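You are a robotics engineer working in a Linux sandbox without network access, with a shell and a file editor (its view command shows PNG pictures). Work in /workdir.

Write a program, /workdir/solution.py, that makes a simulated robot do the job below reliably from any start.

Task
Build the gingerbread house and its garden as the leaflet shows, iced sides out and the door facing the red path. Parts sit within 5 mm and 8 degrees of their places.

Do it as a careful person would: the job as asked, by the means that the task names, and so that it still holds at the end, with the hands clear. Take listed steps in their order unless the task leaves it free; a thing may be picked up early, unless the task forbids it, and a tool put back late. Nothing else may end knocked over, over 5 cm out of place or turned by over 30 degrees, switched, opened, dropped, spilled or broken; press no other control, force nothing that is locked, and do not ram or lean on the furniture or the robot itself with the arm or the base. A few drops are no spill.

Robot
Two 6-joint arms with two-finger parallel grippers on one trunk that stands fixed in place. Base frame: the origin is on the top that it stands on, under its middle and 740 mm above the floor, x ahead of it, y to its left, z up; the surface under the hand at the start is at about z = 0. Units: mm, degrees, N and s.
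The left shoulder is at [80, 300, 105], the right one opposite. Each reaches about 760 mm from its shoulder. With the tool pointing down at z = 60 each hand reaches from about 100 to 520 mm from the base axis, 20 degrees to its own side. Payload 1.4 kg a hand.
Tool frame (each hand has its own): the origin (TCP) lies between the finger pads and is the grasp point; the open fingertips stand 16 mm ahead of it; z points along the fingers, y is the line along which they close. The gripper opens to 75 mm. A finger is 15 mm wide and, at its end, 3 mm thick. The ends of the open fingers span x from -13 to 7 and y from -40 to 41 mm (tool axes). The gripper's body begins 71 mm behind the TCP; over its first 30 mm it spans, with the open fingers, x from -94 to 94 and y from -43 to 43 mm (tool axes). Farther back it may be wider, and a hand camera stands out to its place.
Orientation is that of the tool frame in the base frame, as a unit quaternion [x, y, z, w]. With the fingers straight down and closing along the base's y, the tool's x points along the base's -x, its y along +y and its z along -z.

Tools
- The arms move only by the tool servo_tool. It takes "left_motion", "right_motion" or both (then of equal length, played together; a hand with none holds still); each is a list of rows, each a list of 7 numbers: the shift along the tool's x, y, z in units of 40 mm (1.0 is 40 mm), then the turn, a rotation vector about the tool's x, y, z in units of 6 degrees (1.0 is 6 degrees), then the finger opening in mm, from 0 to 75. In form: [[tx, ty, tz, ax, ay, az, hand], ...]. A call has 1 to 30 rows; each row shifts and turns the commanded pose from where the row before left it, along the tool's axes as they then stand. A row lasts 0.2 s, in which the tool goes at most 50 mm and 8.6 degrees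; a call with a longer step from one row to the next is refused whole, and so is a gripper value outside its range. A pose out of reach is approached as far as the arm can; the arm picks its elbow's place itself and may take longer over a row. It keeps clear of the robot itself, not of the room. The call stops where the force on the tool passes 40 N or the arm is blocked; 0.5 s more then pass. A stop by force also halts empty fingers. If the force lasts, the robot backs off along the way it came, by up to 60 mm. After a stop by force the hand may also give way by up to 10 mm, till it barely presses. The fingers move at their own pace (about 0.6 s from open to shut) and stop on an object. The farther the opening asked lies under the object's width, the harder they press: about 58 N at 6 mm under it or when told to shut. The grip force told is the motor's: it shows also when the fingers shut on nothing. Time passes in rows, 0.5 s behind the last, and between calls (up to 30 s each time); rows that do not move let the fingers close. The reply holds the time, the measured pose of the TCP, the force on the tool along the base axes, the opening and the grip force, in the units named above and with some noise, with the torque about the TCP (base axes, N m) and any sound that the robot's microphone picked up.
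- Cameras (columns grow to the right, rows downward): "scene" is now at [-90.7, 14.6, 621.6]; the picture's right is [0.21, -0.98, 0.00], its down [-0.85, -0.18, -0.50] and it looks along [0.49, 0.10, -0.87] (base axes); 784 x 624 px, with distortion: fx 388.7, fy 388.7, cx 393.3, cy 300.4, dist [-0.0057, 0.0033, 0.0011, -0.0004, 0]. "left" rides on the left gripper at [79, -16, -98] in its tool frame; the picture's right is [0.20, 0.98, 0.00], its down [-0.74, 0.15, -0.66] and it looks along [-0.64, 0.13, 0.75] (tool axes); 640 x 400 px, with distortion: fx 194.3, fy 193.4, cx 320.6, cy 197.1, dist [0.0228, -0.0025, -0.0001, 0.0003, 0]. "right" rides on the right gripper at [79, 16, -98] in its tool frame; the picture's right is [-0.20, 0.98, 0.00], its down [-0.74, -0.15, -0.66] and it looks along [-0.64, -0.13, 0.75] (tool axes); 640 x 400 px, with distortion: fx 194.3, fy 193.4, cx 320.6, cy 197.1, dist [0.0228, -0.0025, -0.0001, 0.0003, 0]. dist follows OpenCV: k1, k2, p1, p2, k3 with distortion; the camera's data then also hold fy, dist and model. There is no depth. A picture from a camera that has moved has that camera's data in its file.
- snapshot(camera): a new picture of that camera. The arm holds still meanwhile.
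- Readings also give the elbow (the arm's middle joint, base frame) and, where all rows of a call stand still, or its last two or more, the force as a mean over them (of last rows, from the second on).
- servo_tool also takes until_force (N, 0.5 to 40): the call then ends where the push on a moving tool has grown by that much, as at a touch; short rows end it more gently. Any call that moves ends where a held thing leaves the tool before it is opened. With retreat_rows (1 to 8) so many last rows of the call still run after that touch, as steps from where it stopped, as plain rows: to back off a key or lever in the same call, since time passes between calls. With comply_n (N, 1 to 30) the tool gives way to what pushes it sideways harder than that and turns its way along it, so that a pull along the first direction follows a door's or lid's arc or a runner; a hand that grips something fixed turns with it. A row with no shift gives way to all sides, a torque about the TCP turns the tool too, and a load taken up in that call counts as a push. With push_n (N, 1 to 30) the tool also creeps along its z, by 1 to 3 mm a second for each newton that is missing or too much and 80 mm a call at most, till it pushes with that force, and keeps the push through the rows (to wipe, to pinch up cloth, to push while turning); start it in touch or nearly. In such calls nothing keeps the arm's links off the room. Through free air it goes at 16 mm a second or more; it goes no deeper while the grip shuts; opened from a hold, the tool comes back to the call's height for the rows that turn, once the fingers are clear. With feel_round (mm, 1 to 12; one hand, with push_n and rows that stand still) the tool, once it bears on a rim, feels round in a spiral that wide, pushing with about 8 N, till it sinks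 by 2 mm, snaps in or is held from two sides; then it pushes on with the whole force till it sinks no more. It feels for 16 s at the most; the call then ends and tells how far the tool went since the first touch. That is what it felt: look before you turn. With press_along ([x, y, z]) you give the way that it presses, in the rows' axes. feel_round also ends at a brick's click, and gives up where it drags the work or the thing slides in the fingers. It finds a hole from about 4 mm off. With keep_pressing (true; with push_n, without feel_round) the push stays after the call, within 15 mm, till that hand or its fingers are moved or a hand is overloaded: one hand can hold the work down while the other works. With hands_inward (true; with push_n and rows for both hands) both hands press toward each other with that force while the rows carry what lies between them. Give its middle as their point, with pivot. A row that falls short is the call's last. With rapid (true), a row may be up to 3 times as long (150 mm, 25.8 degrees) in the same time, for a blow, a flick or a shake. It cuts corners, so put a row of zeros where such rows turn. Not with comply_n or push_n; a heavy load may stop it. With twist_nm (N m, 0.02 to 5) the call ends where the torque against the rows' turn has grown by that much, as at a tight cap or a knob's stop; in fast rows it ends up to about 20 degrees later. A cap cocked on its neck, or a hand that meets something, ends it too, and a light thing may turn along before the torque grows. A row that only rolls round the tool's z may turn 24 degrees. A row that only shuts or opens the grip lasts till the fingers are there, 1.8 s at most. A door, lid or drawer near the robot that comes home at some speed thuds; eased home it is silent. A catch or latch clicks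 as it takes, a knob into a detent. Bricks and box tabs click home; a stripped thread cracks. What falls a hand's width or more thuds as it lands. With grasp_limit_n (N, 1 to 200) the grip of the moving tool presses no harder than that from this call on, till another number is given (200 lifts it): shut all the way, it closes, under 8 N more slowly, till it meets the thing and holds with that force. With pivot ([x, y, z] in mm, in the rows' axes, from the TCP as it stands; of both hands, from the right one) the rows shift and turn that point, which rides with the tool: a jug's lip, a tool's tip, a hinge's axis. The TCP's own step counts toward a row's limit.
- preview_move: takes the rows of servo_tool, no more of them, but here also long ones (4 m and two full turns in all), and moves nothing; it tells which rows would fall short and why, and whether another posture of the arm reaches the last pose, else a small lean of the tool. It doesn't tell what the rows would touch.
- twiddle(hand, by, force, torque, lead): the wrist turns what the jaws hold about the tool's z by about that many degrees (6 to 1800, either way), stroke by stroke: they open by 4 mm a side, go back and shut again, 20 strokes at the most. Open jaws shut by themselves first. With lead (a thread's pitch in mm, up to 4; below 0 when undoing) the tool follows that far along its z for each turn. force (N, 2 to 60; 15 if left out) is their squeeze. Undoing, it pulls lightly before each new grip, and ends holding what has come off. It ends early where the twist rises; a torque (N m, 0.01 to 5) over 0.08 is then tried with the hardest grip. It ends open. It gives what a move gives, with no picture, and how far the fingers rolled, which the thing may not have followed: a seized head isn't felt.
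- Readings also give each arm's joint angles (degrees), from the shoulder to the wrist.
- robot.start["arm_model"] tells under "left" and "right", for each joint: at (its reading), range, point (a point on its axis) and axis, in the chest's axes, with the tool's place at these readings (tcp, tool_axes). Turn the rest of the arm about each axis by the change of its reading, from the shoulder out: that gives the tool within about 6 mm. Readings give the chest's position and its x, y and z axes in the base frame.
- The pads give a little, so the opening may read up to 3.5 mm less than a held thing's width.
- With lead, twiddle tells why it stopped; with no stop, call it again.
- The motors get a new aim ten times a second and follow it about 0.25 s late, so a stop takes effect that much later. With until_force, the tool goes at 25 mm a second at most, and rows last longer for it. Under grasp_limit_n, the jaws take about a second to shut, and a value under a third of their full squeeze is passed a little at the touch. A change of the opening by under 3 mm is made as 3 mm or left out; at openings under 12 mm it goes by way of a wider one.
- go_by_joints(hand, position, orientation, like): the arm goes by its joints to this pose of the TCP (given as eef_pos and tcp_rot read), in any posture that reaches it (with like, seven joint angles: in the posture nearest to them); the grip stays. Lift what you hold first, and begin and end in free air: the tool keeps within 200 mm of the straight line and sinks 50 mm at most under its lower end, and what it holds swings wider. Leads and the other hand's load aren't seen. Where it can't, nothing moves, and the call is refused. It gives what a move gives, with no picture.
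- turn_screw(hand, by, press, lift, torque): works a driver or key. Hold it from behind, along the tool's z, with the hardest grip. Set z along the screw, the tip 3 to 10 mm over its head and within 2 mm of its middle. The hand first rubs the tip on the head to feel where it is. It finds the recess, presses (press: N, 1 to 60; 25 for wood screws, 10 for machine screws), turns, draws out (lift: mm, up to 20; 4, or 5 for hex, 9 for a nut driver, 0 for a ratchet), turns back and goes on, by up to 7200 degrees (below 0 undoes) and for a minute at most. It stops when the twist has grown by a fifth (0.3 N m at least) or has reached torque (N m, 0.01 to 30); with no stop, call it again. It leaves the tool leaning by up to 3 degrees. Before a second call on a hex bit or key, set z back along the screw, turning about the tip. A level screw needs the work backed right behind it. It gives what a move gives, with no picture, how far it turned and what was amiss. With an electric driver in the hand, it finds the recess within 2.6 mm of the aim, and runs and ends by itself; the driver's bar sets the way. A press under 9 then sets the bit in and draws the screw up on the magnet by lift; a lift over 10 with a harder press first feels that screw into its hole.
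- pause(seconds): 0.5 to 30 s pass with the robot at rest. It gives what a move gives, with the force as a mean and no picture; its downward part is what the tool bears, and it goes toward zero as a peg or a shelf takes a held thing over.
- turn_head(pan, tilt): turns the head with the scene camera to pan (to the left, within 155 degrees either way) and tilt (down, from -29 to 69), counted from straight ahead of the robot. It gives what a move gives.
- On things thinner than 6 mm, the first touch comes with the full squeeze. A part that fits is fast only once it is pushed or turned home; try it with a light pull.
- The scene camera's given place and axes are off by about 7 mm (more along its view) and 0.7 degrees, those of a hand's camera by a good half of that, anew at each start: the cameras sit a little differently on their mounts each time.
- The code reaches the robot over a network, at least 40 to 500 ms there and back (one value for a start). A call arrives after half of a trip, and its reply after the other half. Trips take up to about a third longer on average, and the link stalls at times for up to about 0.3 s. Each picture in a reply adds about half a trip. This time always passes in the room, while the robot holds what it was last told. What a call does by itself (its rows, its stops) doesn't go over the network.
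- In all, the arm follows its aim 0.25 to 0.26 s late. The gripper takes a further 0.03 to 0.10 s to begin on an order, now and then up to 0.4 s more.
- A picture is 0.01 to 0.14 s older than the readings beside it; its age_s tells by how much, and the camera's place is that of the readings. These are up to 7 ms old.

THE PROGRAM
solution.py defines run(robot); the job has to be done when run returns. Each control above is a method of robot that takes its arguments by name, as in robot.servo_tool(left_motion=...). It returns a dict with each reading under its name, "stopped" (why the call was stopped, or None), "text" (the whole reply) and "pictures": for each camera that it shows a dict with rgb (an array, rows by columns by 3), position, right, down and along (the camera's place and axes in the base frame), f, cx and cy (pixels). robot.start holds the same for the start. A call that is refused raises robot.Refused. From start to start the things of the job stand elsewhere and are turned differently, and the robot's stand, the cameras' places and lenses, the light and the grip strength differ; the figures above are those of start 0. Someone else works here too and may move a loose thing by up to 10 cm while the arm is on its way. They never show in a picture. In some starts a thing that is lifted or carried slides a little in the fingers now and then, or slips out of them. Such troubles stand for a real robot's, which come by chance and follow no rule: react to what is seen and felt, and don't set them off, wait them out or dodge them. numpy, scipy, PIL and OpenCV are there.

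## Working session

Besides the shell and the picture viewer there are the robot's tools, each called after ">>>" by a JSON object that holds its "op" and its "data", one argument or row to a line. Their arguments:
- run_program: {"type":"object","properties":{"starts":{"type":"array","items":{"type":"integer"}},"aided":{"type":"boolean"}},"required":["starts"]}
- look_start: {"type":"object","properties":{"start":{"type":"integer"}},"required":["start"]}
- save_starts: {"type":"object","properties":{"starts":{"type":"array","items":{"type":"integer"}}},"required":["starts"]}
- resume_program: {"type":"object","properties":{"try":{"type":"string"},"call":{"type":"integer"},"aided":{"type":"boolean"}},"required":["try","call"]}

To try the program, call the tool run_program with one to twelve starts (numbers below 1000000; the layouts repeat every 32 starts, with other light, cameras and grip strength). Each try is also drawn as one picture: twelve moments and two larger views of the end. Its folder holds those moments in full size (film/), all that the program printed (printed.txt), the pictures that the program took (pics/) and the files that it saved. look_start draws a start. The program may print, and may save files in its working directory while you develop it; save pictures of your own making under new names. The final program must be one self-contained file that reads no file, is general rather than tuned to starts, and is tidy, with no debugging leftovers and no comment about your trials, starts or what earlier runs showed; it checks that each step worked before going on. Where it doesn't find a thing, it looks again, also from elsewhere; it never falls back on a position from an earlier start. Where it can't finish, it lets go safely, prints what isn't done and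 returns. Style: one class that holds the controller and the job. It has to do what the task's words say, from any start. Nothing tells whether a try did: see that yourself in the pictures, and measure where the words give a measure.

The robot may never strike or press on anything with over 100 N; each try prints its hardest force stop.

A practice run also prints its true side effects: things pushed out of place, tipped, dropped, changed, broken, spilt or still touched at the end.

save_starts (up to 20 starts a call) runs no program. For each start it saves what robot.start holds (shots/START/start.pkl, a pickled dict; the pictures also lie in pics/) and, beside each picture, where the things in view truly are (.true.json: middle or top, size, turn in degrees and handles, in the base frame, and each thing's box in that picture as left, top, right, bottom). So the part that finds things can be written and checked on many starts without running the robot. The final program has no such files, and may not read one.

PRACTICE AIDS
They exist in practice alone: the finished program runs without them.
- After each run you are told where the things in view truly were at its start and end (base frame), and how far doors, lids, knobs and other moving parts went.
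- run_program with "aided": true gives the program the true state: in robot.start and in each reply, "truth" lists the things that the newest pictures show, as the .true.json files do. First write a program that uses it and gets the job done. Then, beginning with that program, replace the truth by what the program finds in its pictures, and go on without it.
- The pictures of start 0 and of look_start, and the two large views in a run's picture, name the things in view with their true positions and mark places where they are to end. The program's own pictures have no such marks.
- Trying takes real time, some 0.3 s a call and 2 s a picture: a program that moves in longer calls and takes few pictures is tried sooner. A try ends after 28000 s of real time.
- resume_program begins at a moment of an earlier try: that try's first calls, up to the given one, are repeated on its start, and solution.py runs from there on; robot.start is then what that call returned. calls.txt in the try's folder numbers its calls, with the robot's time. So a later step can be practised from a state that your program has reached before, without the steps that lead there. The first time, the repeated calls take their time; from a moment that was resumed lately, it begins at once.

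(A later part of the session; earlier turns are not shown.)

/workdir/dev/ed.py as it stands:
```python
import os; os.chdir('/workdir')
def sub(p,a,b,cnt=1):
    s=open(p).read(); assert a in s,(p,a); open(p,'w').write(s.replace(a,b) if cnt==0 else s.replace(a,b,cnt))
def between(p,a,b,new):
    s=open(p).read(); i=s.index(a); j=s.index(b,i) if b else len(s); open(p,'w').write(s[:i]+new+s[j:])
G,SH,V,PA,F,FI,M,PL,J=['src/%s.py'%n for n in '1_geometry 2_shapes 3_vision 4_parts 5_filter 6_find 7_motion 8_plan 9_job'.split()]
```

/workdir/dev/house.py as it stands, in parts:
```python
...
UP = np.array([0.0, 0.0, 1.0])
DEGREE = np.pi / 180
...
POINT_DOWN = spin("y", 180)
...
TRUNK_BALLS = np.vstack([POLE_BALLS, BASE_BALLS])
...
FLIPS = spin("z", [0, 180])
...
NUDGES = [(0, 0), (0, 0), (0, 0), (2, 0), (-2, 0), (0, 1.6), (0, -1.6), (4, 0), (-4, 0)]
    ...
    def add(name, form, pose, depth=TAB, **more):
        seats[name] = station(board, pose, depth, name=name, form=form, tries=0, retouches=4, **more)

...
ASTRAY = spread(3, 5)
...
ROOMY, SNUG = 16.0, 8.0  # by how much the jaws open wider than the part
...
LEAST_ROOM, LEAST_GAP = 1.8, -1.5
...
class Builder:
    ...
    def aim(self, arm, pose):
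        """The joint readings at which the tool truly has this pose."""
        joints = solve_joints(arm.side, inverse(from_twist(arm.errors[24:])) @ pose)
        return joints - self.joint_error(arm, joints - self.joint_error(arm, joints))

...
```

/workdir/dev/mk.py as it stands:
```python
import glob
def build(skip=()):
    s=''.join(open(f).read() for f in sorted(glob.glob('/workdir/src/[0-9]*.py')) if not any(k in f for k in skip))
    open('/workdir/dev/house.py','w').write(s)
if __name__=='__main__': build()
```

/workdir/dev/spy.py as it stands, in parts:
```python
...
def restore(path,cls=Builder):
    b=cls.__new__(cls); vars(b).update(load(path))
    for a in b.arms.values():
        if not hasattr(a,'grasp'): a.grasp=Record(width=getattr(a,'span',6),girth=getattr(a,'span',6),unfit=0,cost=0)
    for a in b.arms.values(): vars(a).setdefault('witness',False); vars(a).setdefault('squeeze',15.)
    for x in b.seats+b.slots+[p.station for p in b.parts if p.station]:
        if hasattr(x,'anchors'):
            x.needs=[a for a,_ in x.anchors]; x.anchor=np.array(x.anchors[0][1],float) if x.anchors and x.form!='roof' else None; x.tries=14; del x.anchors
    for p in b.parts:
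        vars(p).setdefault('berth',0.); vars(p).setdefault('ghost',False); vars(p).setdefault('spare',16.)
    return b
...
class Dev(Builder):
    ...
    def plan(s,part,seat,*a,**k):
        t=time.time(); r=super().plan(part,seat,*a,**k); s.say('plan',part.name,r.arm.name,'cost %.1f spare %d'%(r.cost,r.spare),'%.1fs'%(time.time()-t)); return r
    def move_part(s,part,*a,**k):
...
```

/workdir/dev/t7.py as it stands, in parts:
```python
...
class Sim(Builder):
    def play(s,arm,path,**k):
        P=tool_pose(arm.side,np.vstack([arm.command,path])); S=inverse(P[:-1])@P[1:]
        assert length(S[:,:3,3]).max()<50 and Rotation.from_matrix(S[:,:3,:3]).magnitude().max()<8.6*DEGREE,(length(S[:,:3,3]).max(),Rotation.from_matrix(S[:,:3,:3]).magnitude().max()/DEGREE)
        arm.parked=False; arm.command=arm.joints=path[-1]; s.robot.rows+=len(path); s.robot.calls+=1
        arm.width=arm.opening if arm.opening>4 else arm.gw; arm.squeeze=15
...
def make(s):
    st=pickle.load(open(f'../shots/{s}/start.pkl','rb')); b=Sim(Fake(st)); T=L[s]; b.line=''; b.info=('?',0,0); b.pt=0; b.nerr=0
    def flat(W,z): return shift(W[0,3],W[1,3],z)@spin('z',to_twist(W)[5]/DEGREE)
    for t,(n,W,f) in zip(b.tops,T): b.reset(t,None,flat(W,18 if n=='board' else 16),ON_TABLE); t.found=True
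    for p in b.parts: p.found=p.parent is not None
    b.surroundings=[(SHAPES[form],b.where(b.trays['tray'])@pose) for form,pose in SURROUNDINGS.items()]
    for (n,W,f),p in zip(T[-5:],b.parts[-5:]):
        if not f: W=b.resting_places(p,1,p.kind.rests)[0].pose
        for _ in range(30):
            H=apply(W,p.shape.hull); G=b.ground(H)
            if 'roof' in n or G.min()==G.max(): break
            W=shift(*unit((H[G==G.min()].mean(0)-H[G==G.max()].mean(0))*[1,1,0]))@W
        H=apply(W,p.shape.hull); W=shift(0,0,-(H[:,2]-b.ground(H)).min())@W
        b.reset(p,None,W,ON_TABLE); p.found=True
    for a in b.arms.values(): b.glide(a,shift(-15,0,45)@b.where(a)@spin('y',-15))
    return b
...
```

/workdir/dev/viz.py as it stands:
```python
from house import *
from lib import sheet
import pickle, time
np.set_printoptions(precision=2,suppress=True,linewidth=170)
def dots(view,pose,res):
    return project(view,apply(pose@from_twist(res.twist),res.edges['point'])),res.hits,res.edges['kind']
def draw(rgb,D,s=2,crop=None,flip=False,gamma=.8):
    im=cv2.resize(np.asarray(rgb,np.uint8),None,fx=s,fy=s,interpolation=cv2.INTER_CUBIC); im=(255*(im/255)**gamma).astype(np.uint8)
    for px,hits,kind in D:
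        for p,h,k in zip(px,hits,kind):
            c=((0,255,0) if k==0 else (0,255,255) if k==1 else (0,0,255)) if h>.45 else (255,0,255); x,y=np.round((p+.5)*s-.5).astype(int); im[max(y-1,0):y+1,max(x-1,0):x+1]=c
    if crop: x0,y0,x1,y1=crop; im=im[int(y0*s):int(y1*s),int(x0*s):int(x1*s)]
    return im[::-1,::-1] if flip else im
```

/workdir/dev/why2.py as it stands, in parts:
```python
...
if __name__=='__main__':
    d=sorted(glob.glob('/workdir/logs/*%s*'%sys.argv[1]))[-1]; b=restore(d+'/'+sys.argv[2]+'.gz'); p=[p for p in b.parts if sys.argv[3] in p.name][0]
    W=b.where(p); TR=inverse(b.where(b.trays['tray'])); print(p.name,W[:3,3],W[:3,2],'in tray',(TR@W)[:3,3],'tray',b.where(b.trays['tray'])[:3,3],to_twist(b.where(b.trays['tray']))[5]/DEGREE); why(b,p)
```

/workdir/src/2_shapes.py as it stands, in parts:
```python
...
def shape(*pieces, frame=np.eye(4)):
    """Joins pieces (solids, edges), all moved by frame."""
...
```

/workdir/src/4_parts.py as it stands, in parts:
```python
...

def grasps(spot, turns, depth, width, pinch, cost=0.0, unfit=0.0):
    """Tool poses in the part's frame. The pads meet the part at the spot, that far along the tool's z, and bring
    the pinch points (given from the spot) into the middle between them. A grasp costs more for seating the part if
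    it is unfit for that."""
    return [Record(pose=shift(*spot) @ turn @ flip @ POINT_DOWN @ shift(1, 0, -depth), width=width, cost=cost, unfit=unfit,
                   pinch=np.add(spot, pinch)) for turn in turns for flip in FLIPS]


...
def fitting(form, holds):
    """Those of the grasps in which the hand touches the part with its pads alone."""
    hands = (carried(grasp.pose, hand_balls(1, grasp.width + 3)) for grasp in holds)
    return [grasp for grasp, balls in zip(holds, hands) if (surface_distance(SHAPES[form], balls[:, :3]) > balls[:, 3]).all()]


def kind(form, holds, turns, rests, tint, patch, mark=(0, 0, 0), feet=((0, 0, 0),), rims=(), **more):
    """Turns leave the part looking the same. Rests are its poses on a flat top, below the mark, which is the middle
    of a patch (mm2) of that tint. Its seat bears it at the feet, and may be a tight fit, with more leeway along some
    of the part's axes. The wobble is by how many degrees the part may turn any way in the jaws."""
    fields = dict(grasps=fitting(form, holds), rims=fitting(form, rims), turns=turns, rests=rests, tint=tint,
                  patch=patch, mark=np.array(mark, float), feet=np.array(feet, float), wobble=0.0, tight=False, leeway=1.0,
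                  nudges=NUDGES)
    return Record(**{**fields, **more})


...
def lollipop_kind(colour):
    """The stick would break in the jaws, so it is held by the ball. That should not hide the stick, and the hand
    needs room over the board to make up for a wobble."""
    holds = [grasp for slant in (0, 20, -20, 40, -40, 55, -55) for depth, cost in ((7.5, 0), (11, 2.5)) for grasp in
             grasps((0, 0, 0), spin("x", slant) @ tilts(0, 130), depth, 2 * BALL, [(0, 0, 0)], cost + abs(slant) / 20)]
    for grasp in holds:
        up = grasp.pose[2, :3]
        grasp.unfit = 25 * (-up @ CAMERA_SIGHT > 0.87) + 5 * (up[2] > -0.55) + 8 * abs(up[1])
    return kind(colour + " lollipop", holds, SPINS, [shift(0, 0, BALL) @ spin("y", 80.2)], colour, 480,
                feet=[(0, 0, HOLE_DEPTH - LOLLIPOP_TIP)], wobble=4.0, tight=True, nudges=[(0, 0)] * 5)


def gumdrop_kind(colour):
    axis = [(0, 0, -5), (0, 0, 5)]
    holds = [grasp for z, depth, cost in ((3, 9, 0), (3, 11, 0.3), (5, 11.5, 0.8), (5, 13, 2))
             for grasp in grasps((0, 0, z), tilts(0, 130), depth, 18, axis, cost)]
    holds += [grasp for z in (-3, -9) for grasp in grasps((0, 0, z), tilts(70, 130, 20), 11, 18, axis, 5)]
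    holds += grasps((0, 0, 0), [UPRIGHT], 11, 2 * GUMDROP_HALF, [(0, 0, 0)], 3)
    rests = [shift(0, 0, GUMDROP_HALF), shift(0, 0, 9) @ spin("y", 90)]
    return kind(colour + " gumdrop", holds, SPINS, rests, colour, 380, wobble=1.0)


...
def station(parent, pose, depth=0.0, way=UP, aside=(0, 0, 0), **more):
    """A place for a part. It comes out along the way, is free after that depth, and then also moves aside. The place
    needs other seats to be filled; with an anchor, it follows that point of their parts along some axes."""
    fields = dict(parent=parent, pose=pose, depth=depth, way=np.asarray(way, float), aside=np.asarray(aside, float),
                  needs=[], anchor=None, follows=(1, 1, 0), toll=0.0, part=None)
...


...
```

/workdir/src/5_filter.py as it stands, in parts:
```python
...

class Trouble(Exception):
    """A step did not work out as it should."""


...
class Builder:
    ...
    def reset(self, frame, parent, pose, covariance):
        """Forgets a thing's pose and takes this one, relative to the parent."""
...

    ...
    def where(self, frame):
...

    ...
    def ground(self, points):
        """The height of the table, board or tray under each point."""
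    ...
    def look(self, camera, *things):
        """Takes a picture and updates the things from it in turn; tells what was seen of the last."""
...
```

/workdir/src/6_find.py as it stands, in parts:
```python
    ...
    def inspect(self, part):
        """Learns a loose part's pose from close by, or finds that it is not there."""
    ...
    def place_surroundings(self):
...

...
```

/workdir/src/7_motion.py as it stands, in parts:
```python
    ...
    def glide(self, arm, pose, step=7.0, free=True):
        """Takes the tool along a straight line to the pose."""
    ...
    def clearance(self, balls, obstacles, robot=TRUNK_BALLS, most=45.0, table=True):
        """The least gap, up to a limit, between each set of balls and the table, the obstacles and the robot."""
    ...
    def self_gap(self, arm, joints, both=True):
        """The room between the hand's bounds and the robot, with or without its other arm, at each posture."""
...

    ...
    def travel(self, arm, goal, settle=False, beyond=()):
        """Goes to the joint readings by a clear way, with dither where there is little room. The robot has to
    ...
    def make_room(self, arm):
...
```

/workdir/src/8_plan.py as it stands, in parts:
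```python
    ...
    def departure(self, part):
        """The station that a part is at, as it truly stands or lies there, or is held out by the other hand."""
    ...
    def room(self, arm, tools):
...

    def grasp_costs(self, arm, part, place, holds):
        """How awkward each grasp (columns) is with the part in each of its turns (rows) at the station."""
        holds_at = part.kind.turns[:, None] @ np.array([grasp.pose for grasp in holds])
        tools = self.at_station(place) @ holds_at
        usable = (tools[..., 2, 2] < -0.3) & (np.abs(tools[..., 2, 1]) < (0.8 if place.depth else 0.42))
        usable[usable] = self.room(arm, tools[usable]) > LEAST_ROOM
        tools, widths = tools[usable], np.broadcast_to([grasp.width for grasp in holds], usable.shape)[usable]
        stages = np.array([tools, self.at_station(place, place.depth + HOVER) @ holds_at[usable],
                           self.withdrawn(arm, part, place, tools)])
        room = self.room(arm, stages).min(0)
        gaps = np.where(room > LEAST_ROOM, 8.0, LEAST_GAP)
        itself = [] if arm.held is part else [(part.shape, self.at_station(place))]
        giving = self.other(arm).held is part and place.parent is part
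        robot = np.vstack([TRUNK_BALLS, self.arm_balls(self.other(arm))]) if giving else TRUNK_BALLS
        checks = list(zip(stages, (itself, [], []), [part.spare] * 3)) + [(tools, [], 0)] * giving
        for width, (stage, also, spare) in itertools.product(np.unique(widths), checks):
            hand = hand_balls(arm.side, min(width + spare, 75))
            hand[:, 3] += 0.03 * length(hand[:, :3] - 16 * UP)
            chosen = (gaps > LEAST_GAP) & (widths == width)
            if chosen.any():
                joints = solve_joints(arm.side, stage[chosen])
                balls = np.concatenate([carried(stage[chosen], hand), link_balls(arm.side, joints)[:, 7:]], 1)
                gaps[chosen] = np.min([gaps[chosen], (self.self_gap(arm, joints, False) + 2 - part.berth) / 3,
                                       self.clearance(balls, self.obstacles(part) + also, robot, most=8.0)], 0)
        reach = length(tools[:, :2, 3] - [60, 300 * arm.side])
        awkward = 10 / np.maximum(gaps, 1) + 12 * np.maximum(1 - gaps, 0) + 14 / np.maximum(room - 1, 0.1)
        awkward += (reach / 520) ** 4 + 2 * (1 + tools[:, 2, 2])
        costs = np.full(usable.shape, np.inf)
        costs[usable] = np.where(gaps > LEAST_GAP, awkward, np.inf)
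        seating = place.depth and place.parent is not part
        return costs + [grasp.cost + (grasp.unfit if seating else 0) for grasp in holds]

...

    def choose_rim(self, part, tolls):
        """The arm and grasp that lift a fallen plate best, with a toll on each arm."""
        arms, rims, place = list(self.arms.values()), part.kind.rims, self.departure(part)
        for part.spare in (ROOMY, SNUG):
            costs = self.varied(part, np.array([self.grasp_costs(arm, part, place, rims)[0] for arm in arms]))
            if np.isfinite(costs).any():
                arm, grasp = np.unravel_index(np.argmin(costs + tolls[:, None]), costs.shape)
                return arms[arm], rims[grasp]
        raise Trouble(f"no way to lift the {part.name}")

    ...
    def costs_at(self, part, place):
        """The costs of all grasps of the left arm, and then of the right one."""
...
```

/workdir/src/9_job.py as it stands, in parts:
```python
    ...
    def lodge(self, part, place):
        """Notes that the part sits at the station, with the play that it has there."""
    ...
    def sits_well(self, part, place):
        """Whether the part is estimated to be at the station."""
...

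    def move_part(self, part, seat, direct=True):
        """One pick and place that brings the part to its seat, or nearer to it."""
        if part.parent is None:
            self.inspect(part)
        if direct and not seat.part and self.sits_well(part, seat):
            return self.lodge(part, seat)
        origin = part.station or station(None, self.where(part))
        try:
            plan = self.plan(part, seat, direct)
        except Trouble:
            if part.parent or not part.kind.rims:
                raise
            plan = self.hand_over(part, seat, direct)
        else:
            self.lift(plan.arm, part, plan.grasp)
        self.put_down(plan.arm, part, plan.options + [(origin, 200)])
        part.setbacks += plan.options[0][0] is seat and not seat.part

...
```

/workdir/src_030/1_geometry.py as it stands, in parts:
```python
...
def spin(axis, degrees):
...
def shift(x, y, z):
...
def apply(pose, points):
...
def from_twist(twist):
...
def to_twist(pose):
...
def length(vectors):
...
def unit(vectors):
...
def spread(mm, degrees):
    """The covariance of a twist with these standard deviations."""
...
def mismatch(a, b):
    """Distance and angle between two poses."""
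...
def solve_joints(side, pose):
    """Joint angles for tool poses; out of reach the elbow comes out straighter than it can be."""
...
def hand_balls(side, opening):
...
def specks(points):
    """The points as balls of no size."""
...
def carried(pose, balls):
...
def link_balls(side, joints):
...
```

```bash
cd /workdir; cat src/2_shapes.py; ls logs | tail -30
```

```text
# ---------------------------------------------------------------- shapes

# An edge sample shows: only in silhouette; also as a fold; always as a step of colour; as a white line;
# or only in silhouette, on a round face.
OUTLINE, FOLD, MARK, LINE, ROUND = range(5)
EDGE = np.dtype([("point", float, 3), ("along", float, 3), ("face", float, 3), ("flank", float, 3),
                 ("out", float, 3), ("kind", int), ("colour", int), ("step", float)])
# Weights on log red, green and blue whose sum is higher inside a thing of that colour than around it.
CONTRASTS = {"white": (0, 0, 0.6), "black": (-0.25, -0.25, -0.25), "wood": (0.3, 0.3, 0.3), "ginger": (2, -2, 0),
             "green": (-1, 1, 0), "red": (1, -1, 0), "orange": (1.6, -0.9, -0.5), "yellow": (-0.6, 1.5, -0.8),
             "purple": (0, -0.8, 0.8), "pink": (0, -1, 1.2), "grey": (-0.2, 0, 0.2)}
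CONTRAST_WEIGHTS = np.array(list(CONTRASTS.values()))
UPRIGHT = spin("x", 90)
CELL, RIM = 0.5, 16.0


def edge_samples(point, along, face, flank, kind, colour, step, out=None):
    edges = np.zeros(len(point), EDGE)
    edges["point"], edges["along"], edges["face"], edges["flank"] = point, along, face, flank
    edges["out"] = unit(edges["face"] + edges["flank"]) if out is None else out
    edges["kind"], edges["colour"], edges["step"] = kind, list(CONTRASTS).index(colour), step
    return edges


def moved_edges(pose, edges):
    edges = edges.copy()
    edges["point"] = apply(pose, edges["point"])
    for name in ("along", "face", "flank", "out"):
        edges[name] = edges[name] @ pose[:3, :3].T
    return edges


def trace(line, step, closed=True):
    """Points along a flat polyline, with their directions and right-hand normals."""
    line = np.c_[np.asarray(line, float), np.zeros(len(line))]
    points, directions = [], []
    for a, b in zip(line, np.roll(line, -1, 0) if closed else line[1:]):
        count = max(1, round(length(b - a) / step))
        points.append(a + np.outer((np.arange(count) + 0.5) / count, b - a))
        directions.append(np.tile(unit(b - a), (count, 1)))
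    return np.vstack(points), np.vstack(directions), np.cross(np.vstack(directions), UP)


def box(x, y, width, height, radius=0):
    signs = np.array([(1, 1), (-1, 1), (-1, -1), (1, -1)])
    centres = [x, y] + signs * [width / 2 - radius, height / 2 - radius]
    if not radius:
        return centres
    return np.vstack([arc(*centre, radius, 90 * k, 90 * k + 90, 5) for k, centre in enumerate(centres)])


def arc(x, y, radius, start=0, end=345, count=24):
    angles = np.radians(np.linspace(start, end, count))
    return np.c_[x + radius * np.cos(angles), y + radius * np.sin(angles)]


def mirrored(half):
    """The whole outline from its right half, given from the bottom up."""
    half = np.asarray(half, float)
    return np.vstack([half, (half * [-1, 1])[::-1][half[::-1, 0] > 0]])


def distance_field(outline, holes=()):
    corner = outline.min(0) - RIM
    size = np.ceil((outline.max(0) + RIM - corner) / CELL).astype(int)
    mask = np.zeros(size[::-1], np.uint8)
    for value, line in [(1, outline)] + [(0, hole) for hole in holes]:
        cv2.fillPoly(mask, [np.round((line - corner) / CELL * 16).astype(np.int32)], value, shift=4)
    inside, outside = (cv2.distanceTransform(m, cv2.DIST_L2, 5) for m in (mask, 1 - mask))
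    return corner, (outside - np.maximum(inside - 1, 0)) * CELL


def prism(outline, low, high, colour, holes=(), bevel=0.0, step=2.0):
    """An outline drawn out along z. With a bevel, the holes' upper rims are chamfered and dark inside."""
    outline, edges = np.asarray(outline, float), []
    for line in [outline] + ([] if bevel else [hole[::-1] for hole in holes]):
        points, along, out = trace(line, step)
        edges += [edge_samples(points + UP * z, along, UP * sign, out, FOLD, colour, step)
                  for z, sign in ((high, 1), (low, -1))]
        corners = np.c_[line, np.zeros(len(line))]
        after = np.cross(unit(np.roll(corners, -1, 0) - corners), UP)
        before = np.roll(after, 1, 0)
        sharp = np.cross(before, after)[:, 2] > 0.5
        count = max(2, round((high - low) / step))
        edges += [edge_samples(corners[sharp] + UP * z, UP, before[sharp], after[sharp], FOLD, colour, step)
                  for z in np.linspace(low + 1.2, high - 1.2, count)]
    for hole in holes if bevel else ():
        points, along, out = trace(hole[::-1], step)
        slope = unit(out + UP)
        edges += [edge_samples(points + UP * high - out * bevel, along, UP, slope, OUTLINE, colour, step),
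                  edge_samples(points + UP * (high - bevel), along, slope, out, MARK, colour, step, out)]
    corner, field = distance_field(outline, holes)
    return [Record(frame=np.eye(4), corner=corner, field=field, span=(low, high))], np.concatenate(edges)


def lathe(profile, colour):
    """A profile of (radius, z), given from the bottom up, turned about z."""
    profile = np.asarray(profile, float)
    points, along, out = trace(profile, 2.0, closed=False)
    normals = np.cross(unit(np.diff(np.c_[profile, np.zeros(len(profile))], axis=0)), UP)
    rims = np.c_[profile, np.zeros(len(profile))][1:-1]
    kinds = np.where(dot(normals[:-1], normals[1:]) < 0.8, FOLD, ROUND)
    side = edge_samples(points, along, out @ spin("y", 7.5)[:3, :3], out @ spin("y", -7.5)[:3, :3], ROUND, colour, 2.0)
    rings = edge_samples(rims, UP, normals[:-1], normals[1:], kinds, colour, rims[:, 0] * 15 * DEGREE)
    edges = [moved_edges(spin("z", angle) @ UPRIGHT, np.concatenate([side, rings])) for angle in range(0, 360, 15)]
    corner, field = distance_field(mirrored(profile))
    return [Record(frame=np.eye(4), corner=corner, field=field, span=None)], np.concatenate(edges)


def icing(lines, z):
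    """White lines on the face at z, which looks away from z = 0."""
    traces = [trace(line, 2.5, closed=False) for line in lines]
    face = UP * np.sign(z)
    return [], np.concatenate([edge_samples(p + UP * z, t, face, face, LINE, "white", 2.5, n) for p, t, n in traces])


def shape(*pieces, frame=np.eye(4)):
    """Joins pieces (solids, edges), all moved by frame."""
    solids = [Record(**{**vars(solid), "frame": solid.frame @ inverse(frame)}) for piece in pieces for solid in piece[0]]
    edges = moved_edges(frame, np.concatenate([piece[1] for piece in pieces]))
    body = edges["point"][edges["kind"] != LINE]
    hull = body[np.sort(np.unique(np.round(body / 6), axis=0, return_index=True)[1])]
    return Record(solids=solids, edges=edges, hull=hull, low=body.min(0), high=body.max(0))


def surface_distance(form, points):
    """Signed distance of points, given in the shape's frame, from its surface."""
    nearest = np.full(points.shape[:-1], np.inf)
    for solid in form.solids:
        local = apply(solid.frame, points)
        flat = local[..., :2] if solid.span else np.stack([length(local[..., :2]), local[..., 2]], -1)
        cells = (flat - solid.corner) / CELL
        inner = np.clip(cells, 0, np.array(solid.field.shape[::-1]) - 1)
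        index = (inner + 0.5).astype(int)
        distance = solid.field[index[..., 1], index[..., 0]] + length(cells - inner) * CELL
        if solid.span:
            beyond = np.maximum(solid.span[0] - local[..., 2], local[..., 2] - solid.span[1])
            distance = np.where((distance > 0) & (beyond > 0), np.hypot(distance, beyond), np.maximum(distance, beyond))
        nearest = np.minimum(nearest, distance)
    return nearest


def blocks_sight(form, eye, points, depth):
    """Which points the shape hides from the eye (all in its frame); the sight line has to run that deep in it."""
    rays = eye - points
    reach = length(rays)
    rays = rays / reach[:, None] + 1e-9
    ends = (np.stack([form.low - 1, form.high + 1])[:, None] - points) / rays
    enter, leave = np.maximum(ends.min(0).max(1), 1.8), np.minimum(ends.max(0).min(1), reach)
    crossing = np.flatnonzero(enter < leave)
    hidden = np.zeros(len(points), bool)
    if len(crossing):
        ranges = np.linspace(enter[crossing], leave[crossing], 14)
        hidden[crossing] = surface_distance(form, points[crossing] + ranges[..., None] * rays[crossing]).min(0) < -depth
    return hidden


def window(x, z, size):
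    h = size / 2
    return [[(x + k, z - h), (x + k, z + h)] for k in (-h, 0, h)] + [[(x - h, z + k), (x + h, z + k)] for k in (-h, 0, h)]


def plate(half, colour, lines=(), both_sides=True):
    """A biscuit standing in the x-z plane with its shoulders at z = 0; its iced side looks along -y."""
    iced = [icing(lines, z) for z in ((3.3, -3.3) if both_sides else (3.3,)) if len(lines)]
    return shape(prism(mirrored(half), -3, 3, colour), *iced, frame=UPRIGHT)


def jaw_shape(opening):
    """The edges of both fingers' front halves, in the tool frame."""
    z, rear, inner, outer = FINGER[:5].T
    front = np.full(5, FINGER_FRONT)
    corners = [np.c_[x, y + opening / 2, z] for x, y in ((rear, inner), (front, inner), (front, outer), (rear, outer))]
    edges = []
    for k in range(4):
        ring = [corner[k:k + 2] for corner in corners]
        normals = [unit(np.cross(b[0] - a[0], a[0] - a[1])) for a, b in zip(ring, ring[1:] + ring[:1])]
        for j in range(3):
            points = np.linspace(*ring[j], 11)[1:-1]
            edges.append(edge_samples(points, unit(points[1] - points[0]), normals[j - 1], normals[j], OUTLINE, "black", 2))
    tip = np.linspace(corners[1][0], corners[2][0], 5)[1:-1]
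    edges = np.concatenate(edges + [edge_samples(tip, (0, 1, 0), UP, (1, 0, 0), FOLD, "black", 2)])
    return shape(([], edges), ([], moved_edges(np.diag([1.0, -1, 1, 1]), edges)))


TAB, PEG = 11.0, 11.0
BOARD_TOP, TRAY_TOP = 18.0, 16.0
RIDGE, PEG_FROM_RIDGE = 115.0, 47.0
GABLE_X, WALL_X, WALL_Y, FRONT_X = (88.9, -30.0), 29.45, 51.7, -88.9
TREE_X, TREE_Y, FENCE_Y = -50.7, 106.5, 52.4
LOLLIPOP_HOLES = {"orange": (76.5, 108.0), "red": (21.7, 108.1)}
GUMDROP_HOLES = {"green": (84.0, -110.1), "purple": (44.1, -110.1), "yellow": (4.2, -110.1)}
BALL, LOLLIPOP_TIP, GUMDROP_HALF = 12.5, 55.5, 14.5


def board_shape():
    slots = [box(x, 0, 7.6, 72) for x in GABLE_X] + [box(FRONT_X, 0, 7.6, 22)]
    for s in (1, -1):
        slots += [box(WALL_X, s * WALL_Y, 62, 7.6), box(TREE_X, s * TREE_Y, 7.6, 26), box(FRONT_X, s * FENCE_Y, 7.6, 36)]
    slots += [arc(x, y, 3.6, 0, 330, 12) for x, y in LOLLIPOP_HOLES.values()]
    slots += [arc(x, y, 9.5) for x, y in GUMDROP_HOLES.values()]
    solids, edges = prism(box(0, 0, 211, 275, 15), -BOARD_TOP, 0, "white", slots, bevel=1.0, step=2.5)
    rim = np.maximum(np.abs(edges["point"][:, 0]) - 100, np.abs(edges["point"][:, 1]) - 130) > 0
    edges["kind"][rim], edges["step"][rim] = OUTLINE, 0.8
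    stripes = [trace(box(x, 0, 9, 18), 3) for x in (-46, -60, -74)]
    path = np.concatenate([edge_samples(p, t, UP, UP, MARK, "red", 3, n) for p, t, n in stripes])
    return shape((solids, edges), ([], path))


def gable_shape(windows, door):
    peg = [(8.3, 0), (8.3, 7), (6, PEG), (-6, PEG), (-8.3, 7), (-8.3, 0)]
    peg = [(0.7071 * (PEG_FROM_RIDGE + a + b), RIDGE - 0.7071 * (PEG_FROM_RIDGE + a - b)) for a, b in peg]
    half = [(35, -TAB), (35, 0), (55, 0), (55, RIDGE - 55), *peg, (0, RIDGE)]
    eaves = [(x - 9.3 * k, z + 9.3 * k) for k in range(5) for x, z in ((46.3, 59.0), (41.6, 59.8))] + [(0, 105)]
    lines = [line for spot in windows for line in window(*spot)] + [mirrored(eaves)]
    if door:
        lines.append([(15.5, 3), *arc(0, 28.3, 15.5, 0, 180, 7), (-15.5, 3)])
    return plate(half, "ginger", lines, both_sides=False)


def roof_shape():
    """Lies in the x-y plane with its long side along y, and its knob's foot at the origin."""
    y = np.linspace(-72, 72, 61)
    waves = [np.c_[s * (x + 2.9 * np.cos(y * 2 * np.pi / 19.3)), y] for x in (18.8, 36) for s in (1, -1)]
    return shape(prism(box(0, 0, 94, 158, 5), -6, 0, "ginger", [box(0, s * 59.5, 18, 9) for s in (1, -1)], step=3),
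                 lathe([(0, -1), (11, -1), (11, 17.5), (10.2, 18.6), (0, 18.6)], "pink"), icing(waves, 0.3))


def lollipop_shape(colour):
    """Stands along z, with the middle of its ball at the origin."""
    return shape(lathe(arc(0, 0, BALL, -90, 90, 13).clip([0, -99]), colour), lathe([(3.1, -LOLLIPOP_TIP), (3.1, -BALL)], "grey"))


def gumdrop_shape(colour):
    return shape(lathe([(0, -14.5), (8, -14.5), (9, -13.5), (9, 5.2), (8.5, 9.3), (7, 12.6), (4.7, 14.1), (0, 14.5)], colour))


def pair(line):
    return [line, np.multiply(line, (-1, 1))]


def boughs(*spots):
    return [[(x - 4.5, z + 1.3), (x, z - 1.3), (x + 4.5, z + 1.3)] for x, z in spots]


SHAPES = {
    "board": board_shape(),
    "tray": shape(prism(box(0, 0, 300, 256, 10), -TRAY_TOP, 0, "wood", step=8)),
    "wall": plate([(30, -TAB), (30, 0), (55.5, 0), (55.5, 59)], "ginger",
                  window(25.2, 28.9, 23) + window(-25.2, 28.9, 23) + [[(5.3 * k, 8.2 - 3.4 * (k % 2)) for k in range(-9, 10)]],
                  both_sides=False),
    "back gable": gable_shape([(0, 38.6, 32.8)], door=False),
    "front gable": gable_shape([(0, 71, 17.4), (34.3, 30.8, 17.4), (-34.3, 30.8, 17.4)], door=True),
    "lower tree": plate([(12, -TAB), (12, 0), (28, 0), (28, 5), (19, 21.6), (22.3, 21.6), (13.3, 42), (16.3, 42),
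                         (11, 58.3), (5.7, 58.3), (4.1, 54.5), (4.1, 30)], "green",
                        boughs((12, 26.8), (-12, 26.8)) + pair([(22, 8.7), (12.3, 6.7), (6.5, 9.7)])),
    "upper tree": plate([(4.1, 30.8), (4.1, 3), (6, 0), (28, 0), (28, 6), (18.6, 22.3), (22.3, 22.3), (13.3, 42.7),
                         (16.5, 42.7), (7.8, 62.3), (10.3, 62.3), (0, 82)], "green",
                        boughs((12, 27), (-12, 27), (0, 66))),
    "fence": plate([(17, -TAB), (17, 0), (24, 0), (24, 26), (18, 34.3), (12, 26.5), (6, 34.3), (0, 26.5)], "ginger",
                   [[(x, 4), (x, 28.5)] for x in (-18, -6, 6, 18)] + [[(-22, 14), (22, 14)]]),
    "man": plate([(10, -TAB), (10, 0), (15.5, 0), (16, 5), (9.3, 19), (9.3, 24), (17.5, 23.5), (20, 28), (17, 33.5),
                  *arc(0, 44.5, 9.2, -50, 90, 8).clip([0, 0])], "ginger",
                 pair([(16, 24.5), (16, 31)]) + pair([(0, 39.6), (2.2, 39.8), (4.4, 42)])),
    "roof": roof_shape(),
    "leaflet": shape(prism([(0, 0), (300, 0), (300, 275), (158, 275)], -213, 213, "white", step=30), frame=UPRIGHT),
    "basket": shape(*(prism(box(0, 0, x, y, 20), low, high, "white", step=30)
                      for x, y, low, high in ((274, 238, 0, 25), (286, 250, 25, 62), (200, 170, 62, 100)))),
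    "cloths": shape(prism(box(0, 0, 240, 230), 0, 55, "white", step=30)),
    "candy stick": shape(lathe([(0, -75), (4.5, -75), (6, -73), (6, 73), (4.5, 75), (0, 75)], "pink")),
    **{colour + " lollipop": lollipop_shape(colour) for colour in LOLLIPOP_HOLES},
    **{colour + " gumdrop": gumdrop_shape(colour) for colour in GUMDROP_HOLES},
}

# What each tray holds, in the tray's frame.
STOCK = {
    "rack": [(form, shift(85, y, 0)) for form, y in (("front gable", 96), ("back gable", 32), ("wall", -32), ("wall", -96))],
    "tray": [("lower tree", shift(112, 96, 0)), ("lower tree", shift(112, 32, 0)), ("upper tree", shift(112, -32, -12)),
             ("upper tree", shift(112, -96, -12)), ("fence", shift(36, 96, 0)), ("fence", shift(36, 32, 0)),
             ("man", shift(36, -32, 0)), ("purple gumdrop", shift(-40, 32, 14.5)), ("green gumdrop", shift(-40, -32, 14.5)),
             ("candy stick", shift(-110, 0, 10) @ UPRIGHT)],
}
# What stands around the work, in the frame of the garden's tray.
SURROUNDINGS = {"leaflet": shift(168, 295, -TRAY_TOP), "basket": shift(40, -398, -TRAY_TOP),
                "cloths": shift(-255, -415, -TRAY_TOP)}


def group(members):
    """One shape from several (shape, pose)."""
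    moved = [shape((form.solids, form.edges), frame=pose) for form, pose in members]
    return shape(*((form.solids, form.edges) for form in moved))


31143053_10312
31143054_10320
31143055_10328
31143055_10336
31143108_10348
31143110_10356
31143111_10364
31143111_10372
31143121_10381
31143122_10389
31161600_11710
31161601_11718
31161601_11726
31161601_11734
31161618_11746
31161619_11754
31161620_11764
31161620_11770
31161631_11778
31161632_11787
31185643_13061
31185644_13069
31185645_13077
```

```bash
cd /workdir/dev; python - <<'E'
from ed import *
sub('dev/spy.py',"vars(p).setdefault('spare',16.)","vars(p).setdefault('spare',16.); p.grasps=p.kind.grasps")
sub('dev/spy.py',"    for p in b.parts:\n        vars(p)","    for x in b.seats+b.slots+[p.station for p in b.parts if p.station]: vars(x).setdefault('follows',(1,1,0))\n    if b.surroundings: b.place_surroundings()\n    for p in b.parts:\n        vars(p)")
sub('dev/t7.py',"arm.parked=False; ","")
E
cd /workdir/dev; python mk.py
export OMP_NUM_THREADS=1
python why2.py 13077 m0349 orange; python why2.py 13069 m0368 "red lol"; python why2.py 13061 m0273 orange
```

```text
orange lollipop [343.4   9.8  15. ] [1.  0.  0.2] in tray [ -1.4 147.1  -1. ] tray [ 341.6 -137.3   15.9] -1.261611717822462
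    left 392 378
       board3 -1.6 table 0.1 itself 2.6 | z [-0.4 -0.4 -0.8] y [ 0.9 -0.1 -0.4] J [-36.  45.  67.  76.  34.  60.]
       board3 -1.8 wall9 -0.8 table 0.6 | z [-0.4 -0.4 -0.8] y [ 0.9 -0.3 -0.4] J [-35.  44.  71.  74.  36.  69.]
       board3 -1.8 wall9 -0.8 table 0.6 | z [-0.4 -0.4 -0.8] y [ 0.9 -0.3 -0.4] J [-35.  44.  71.  74.  36.  69.]
       board3 -4.1 tray5 -3.9 fence14 2.9 | z [ 0.3  0.2 -0.9] y [0.6 0.7 0.3] J [-53.  38.  78.  61. -19. -12.]
    right 410 394
       board3 -1.7 table 1.1 itself 1.6 | z [-0.4  0.3 -0.9] y [-0.9  0.1  0.4] J [ 40.  49.  59.  77. -27. -40.]
       tray5 -2.8 board3 -1.8 fence14 -0.3 | z [-0.3  0.3 -0.9] y [-0.4  0.8  0.4] J [ 37.  52.  58.  76. -25.   6.]
       tray5 -3.1 fence14 -2.5 board3 -1.5 | z [-0.2  0.4 -0.9] y [-0.4  0.8  0.4] J [ 37.  40.  77.  58. -23.  10.]
       board3 -3.4 tray5 -2.3 itself 3.1 | z [ 0.2  0.3 -1. ] y [-0.6 -0.7 -0.3] J [ 53.  20. 107.  36.  -2. -89.]
red lollipop [ 650.8 -512.2   12. ] [ 0.7 -0.7  0.2] in tray [309.9  26.1  -4. ] tray [ 340.7 -537.1   16.1] -0.21075898492417935
    left unreachable
    right 50 44
       tray5 -2.1 table -1.2 itself 3.2 | z [ 0.7  0.1 -0.7] y [-0.   1.   0.1] J [-25.  58.  52.  27. -21. -14.]
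       tray5 -2.3 table 1.2 itself 3.2 | z [ 0.7  0.1 -0.7] y [-0.   1.   0.1] J [-25.  57.  53.  27. -21. -14.]
       tray5 -2.4 table -1.9 itself 3.2 | z [ 0.7  0.2 -0.7] y [-0.1  1.   0.3] J [-28.  66.  36.  40. -34. -13.]
       tray5 -3.5 leaflet0 -2.7 table -1.2 | z [ 0.7 -0.1 -0.7] y [ 0.   1.  -0.1] J [-21.  53.  62.  19. -10. -17.]
orange lollipop [ 589.8 -158.4    5.9] [0.4 0.9 0. ] in tray [265.2  42.2  -9.5] tray [ 324.  -196.4   15.8] -0.9110624397662446
    left 31 28
       leaflet0 -37.5 table -27.5 itself 1.6 | z [ 0.6 -0.6 -0.5] y [0.8 0.6 0.3] J [-42.  67.  45.  12.   0.  21.]
       leaflet0 -43.0 table -19.5 itself 3.2 | z [ 0.5 -0.6 -0.6] y [0.9 0.3 0.4] J [-41.  71.  34.  22.   8.  35.]
       leaflet0 -43.0 table -17.4 itself 3.3 | z [ 0.5 -0.6 -0.6] y [0.9 0.3 0.4] J [-41.  69.  37.  20.   8.  35.]
       leaflet0 -47.8 table -42.6 itself 3.0 | z [ 0.5 -0.7 -0.5] y [0.9 0.3 0.4] J [-39.  63.  56.  -1.  15.  34.]
    right 137 128
       table -3.0 leaflet0 2.7 itself 3.8 | z [ 0.3  0.6 -0.8] y [-0.9  0.4 -0. ] J [  7.  50.  62.  45. -34. -53.]
       leaflet0 -3.4 table -3.1 tray5 0.2 | z [ 0.4  0.5 -0.8] y [-0.7  0.7  0. ] J [ 10.  42.  78.  26. -24. -30.]
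       table -5.7 leaflet0 0.5 itself 3.4 | z [ 0.3  0.6 -0.8] y [-0.9  0.4 -0. ] J [  8.  51.  62.  44. -34. -52.]
       table -5.8 leaflet0 -5.1 tray5 -2.1 | z [ 0.4  0.5 -0.8] y [-0.7  0.7  0. ] J [ 10.  43.  77.  26. -24. -30.]
```

```bash
cd /workdir/dev; cat > e4.py <<'E'
from ed import *
sub(PL,'''    def grasp_costs(self, arm, part, place, holds):''','''    def hand_gaps(self, arm, tools, opening, obstacles, robot=TRUNK_BALLS, berth=0.0):
        """The room, up to 8 mm, around the hand at each tool pose. It needs more the farther from the fingertips."""
        hand, joints = hand_balls(arm.side, opening), solve_joints(arm.side, tools)
        hand[:, 3] += 0.03 * length(hand[:, :3] - 16 * UP)
        balls = np.concatenate([carried(tools, hand), link_balls(arm.side, joints)[:, 7:]], 1)
        return np.minimum((self.self_gap(arm, joints, False) + 2 - berth) / 3, self.clearance(balls, obstacles, robot, most=8.0))

    def grasp_costs(self, arm, part, place, holds):''')
between(PL,'''            hand = hand_balls(arm.side, min(width + spare, 75))''','''        reach = length(tools''','''            chosen = (gaps > LEAST_GAP) & (widths == width)
            if chosen.any():
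                around = self.hand_gaps(arm, stage[chosen], min(width + spare, 75), self.obstacles(part) + also, robot, part.berth)
                gaps[chosen] = np.minimum(gaps[chosen], around)
''')
sub(PL,'''        awkward = 10 / np.maximum(gaps, 1) + 12 * np.maximum(1 - gaps, 0) + 14 / np.maximum(room - 1, 0.1)
        awkward += (reach / 520) ** 4 + 2 * (1 + tools[:, 2, 2])
''','''        awkward = cramped(gaps) + 14 / np.maximum(room - 1, 0.1) + (reach / 520) ** 4 + 2 * (1 + tools[:, 2, 2])
''')
sub(PL,'''        costs[usable] = np.where(gaps > LEAST_GAP, awkward, np.inf)''','''        costs[usable] = awkward''')
sub(F,'''class Trouble(Exception):''','''def cramped(gaps):
    """The cost of having only that much room around the hand."""
    return np.where(gaps > LEAST_GAP, 10 / np.maximum(gaps, 1) + 12 * np.maximum(1 - gaps, 0), np.inf)


class Trouble(Exception):''')
sub(PL,'''    def choose_rim(self, part, tolls):''','''    def refine_grasps(self, part):
        """Adds the best of many grasps between the usual ones for a small part that is hard to get at."""
        tried = part.kind.grasps * 10
        turns = from_twist(self.random.normal(0, 1, (len(tried), 6)) * np.diag(spread(0, 6)) ** 0.5)
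        part.grasps = [Record(**{**vars(grasp), "pose": turn @ grasp.pose}) for grasp, turn in zip(tried, turns)]
        costs = self.costs_at(part, self.departure(part)).reshape(-1, len(tried)).min(0)
        part.grasps = part.kind.grasps + fitting(part.name, [part.grasps[k] for k in np.argsort(costs)[:30]])

    def rake_costs(self, arm, part, tools, passable):
        """The cost of coming down behind the part and pushing it along each lane of tool poses, up to each of them."""
        stages, gaps = np.array([tools, shift(0, 0, RAKE_LIFT) @ tools]), np.full(passable.shape, -np.inf)
        passable = np.logical_and.accumulate(passable & (self.room(arm, stages).min(0) > 4), 1)
        for step in range(passable.sum(1).max()):
            chosen = passable[:, step] & (gaps[:, :step] > 0).all(1)
            if chosen.any():
                obstacles = self.obstacles(part) if step else self.obstacles()
                around = self.hand_gaps(arm, np.concatenate(stages[:, chosen, step]), RAKE_OPENING, obstacles, berth=part.berth)
                gaps[chosen, step] = around.reshape(2, -1).min(0)
        return cramped(np.minimum.accumulate(gaps, 1))

    def choose_rake(self, part):
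        """The best way to push a small part along the ground, if any: the arm, the tool's poses, the part's last
        pose, and the cost of that push and of taking the part there."""
        pose = self.where(part)
        foot = np.r_[pose[:2, 3], self.ground(pose[None, :3, 3])]
        yaws = np.add.outer([to_twist(self.where(top))[5] / DEGREE for top in self.tops], np.arange(0, 360, 15))
        lanes = shift(*foot) @ spin("z", yaws.reshape(-1, 1)) @ shift(np.arange(0, 231, 10), 0, 0)
        ends = shift(*np.moveaxis(lanes[..., :3, 3] - foot, -1, 0)) @ pose
        beneath = [top for top in self.tops if self.where(top)[2, 3] < foot[2] + 1]
        gaps = self.clearance(specks(apply(ends, part.shape.hull)), self.obstacles(part, *beneath), table=False)
        passable = (gaps > min(gaps[0, 0], 0) - 3) & (self.ground(lanes[..., :3, 3]) == foot[2])
        ways = [(arm, lanes @ rake) for arm in self.arms.values() for rake in RAKES]
        costs = np.array([self.rake_costs(arm, part, tools, passable) for arm, tools in ways])
        totals = costs.min(0) + 60 / np.maximum(gaps + 4, 2) + np.r_[[np.inf] * 2, 0.3 * np.arange(lanes.shape[1] - 2)]
        rakes = []
        for lane, step in zip(*np.unravel_index(np.argsort(totals, None)[:30], totals.shape)):
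            if np.isfinite(totals[lane, step]):
                arm, tools = ways[costs[:, lane, step].argmin()]
                taking = min(self.costs_at(part, station(None, ends[lane, step])).min(), 60)
                rakes.append(Record(arm=arm, tools=tools[lane, :step + 1], end=ends[lane, step], cost=totals[lane, step] + taking))
        return min(rakes, key=lambda rake: rake.cost, default=None)

    def choose_rim(self, part, tolls):''')
sub(PA,'''

def grasps(spot,''','''# Tool poses for pushing a small part along x from where it touches the ground, with the fingers' front or rear edges.
RAKES = [shift(-22, 0, 6.5) @ spin("y", -lead) @ POINT_DOWN @ flip @ shift(-1, 0, -16)
         for flip, leads in zip(FLIPS, ((25, 35, 45), (-15, 0, 12, 24))) for lead in leads]
RAKE_OPENING, RAKE_LIFT = 12.5, 32.0


def grasps(spot,''')
sub(PA,'''wobble=0.0, tight=False, leeway=1.0,
                  nudges=NUDGES)''','''wobble=0.0, tight=False, leeway=1.0,
                  nudges=NUDGES, small=False)''')
sub(PA,'wobble=4.0, tight=True, nudges=[(0, 0)] * 5)','wobble=4.0, tight=True, nudges=[(0, 0)] * 5, small=True)')
sub(PA,'colour, 380, wobble=1.0)','colour, 380, wobble=1.0, small=True)')
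sub(J,'''    def move_part(self, part, seat, direct=True):
        """One pick and place that brings the part to its seat, or nearer to it."""
        if part.parent is None:
            self.inspect(part)
        if direct and not seat.part and self.sits_well(part, seat):
            return self.lodge(part, seat)
''','''    def push(self, part, rake):
        """Pushes the part along the ground with the fingers' edges, as long as the hand follows its way."""
        arm, before, above = rake.arm, self.where(part), shift(0, 0, RAKE_LIFT) @ rake.tools[0]
        self.make_room(arm)
        arm.opening = RAKE_OPENING
        self.travel(arm, self.aim(arm, above), settle=True, beyond=[self.aim(arm, tool) for tool in rake.tools[[0, -1]]])
        seen = self.look(arm.camera, *self.tops, part)
        offset = (self.where(part) - before)[:3, 3] * [1, 1, 0]
        if seen is False or length(offset) > 5:
            part.looks = 0
            raise Trouble(f"the {part.name} has moved")
        tools = shift(*offset) @ rake.tools
        self.glide(arm, shift(*offset) @ above)
        for tool in [tools[0], *tools[:0:-3][::-1]]:
            self.glide(arm, tool, step=4, free=False)
            self.reset(part, None, shift(*(tool - tools[0])[:3, 3] + offset) @ before, ASTRAY)
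            if mismatch(self.where(arm), tool)[0] > 5:
                break
        part.station, part.looks = None, 0
        self.glide(arm, shift(*-6 * unit((tools[1] - tools[0])[:3, 3])) @ self.where(arm), free=False)
        self.glide(arm, shift(0, 0, RAKE_LIFT) @ self.where(arm), step=4)

    def work_free(self, part):
        """Finds more grasps for a small part that is hard to get at or, if that is better, pushes it into the open.
        Tells whether it was pushed."""
        def cost():
            return self.costs_at(part, self.departure(part)).min() + 5 * part.setbacks

        part.spare = SNUG
        if cost() > 20:
            self.refine_grasps(part)
        rake = self.choose_rake(part) if cost() > 30 else None
        if rake is None or rake.cost > cost():
            return False
        self.push(part, rake)
        return True

    def move_part(self, part, seat, direct=True):
        """One pick and place that brings the part to its seat, or nearer to it."""
        part.grasps = part.kind.grasps
        if part.parent is None:
            self.inspect(part)
        if direct and not seat.part and self.sits_well(part, seat):
            return self.lodge(part, seat)
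        if part.parent is None and part.kind.small and self.work_free(part):
            return None
''')
E
python e4.py; python mk.py
cat > rk.py <<'E'
from spy import *
import glob
def at(log,m,name):
    d=sorted(glob.glob('/workdir/logs/*%s*'%log))[-1]; b=restore(d+'/'+m+'.gz'); p=[p for p in b.parts if name in p.name][0]; return b,p
def report(b,p):
    p.spare=SNUG; p.grasps=p.kind.grasps; t=time.time(); c0=b.costs_at(p,b.departure(p)).min(); t1=time.time(); b.refine_grasps(p); c1=b.costs_at(p,b.departure(p)).min(); t2=time.time()
    r=b.choose_rake(p); print(p.name,b.where(p)[:3,3],'cost %.1f refined %.1f (%d)'%(c0,c1,len(p.grasps)-len(p.kind.grasps)),'times %.1f %.1f %.1f'%(t1-t,t2-t1,time.time()-t2))
    if r: print('   rake',r.arm.name,len(r.tools),'end',r.end[:3,3],'cost %.1f'%r.cost,'take %.1f'%b.costs_at(p,station(None,r.end)).min(),'x',r.tools[0][:3,0].round(2).tolist(),'z',r.tools[0][:3,2].round(2).tolist(),'J',solve_joints(r.arm.side,r.tools[[0,-1]]).round().tolist())
if __name__=='__main__':
    for a in (('13077','m0349','orange'),('13069','m0368','red lol'),('13061','m0273','orange')):
        b,p=at(*a); p.setbacks=0; p.berth=0; p.pose=shift(0,0,12.5-p.pose[2,3])@p.pose; report(b,p)
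E
export OMP_NUM_THREADS=1; python rk.py
```

```text
orange lollipop [343.4   9.8  12.5] cost inf refined 36.0 (24) times 0.2 1.9 0.6
red lollipop [ 650.8 -512.2   12.5] cost inf refined 11.0 (24) times 0.0 0.1 0.1
orange lollipop [ 589.8 -158.4   12.5] cost 8.5 refined 8.5 (29) times 0.1 0.4 0.2
```

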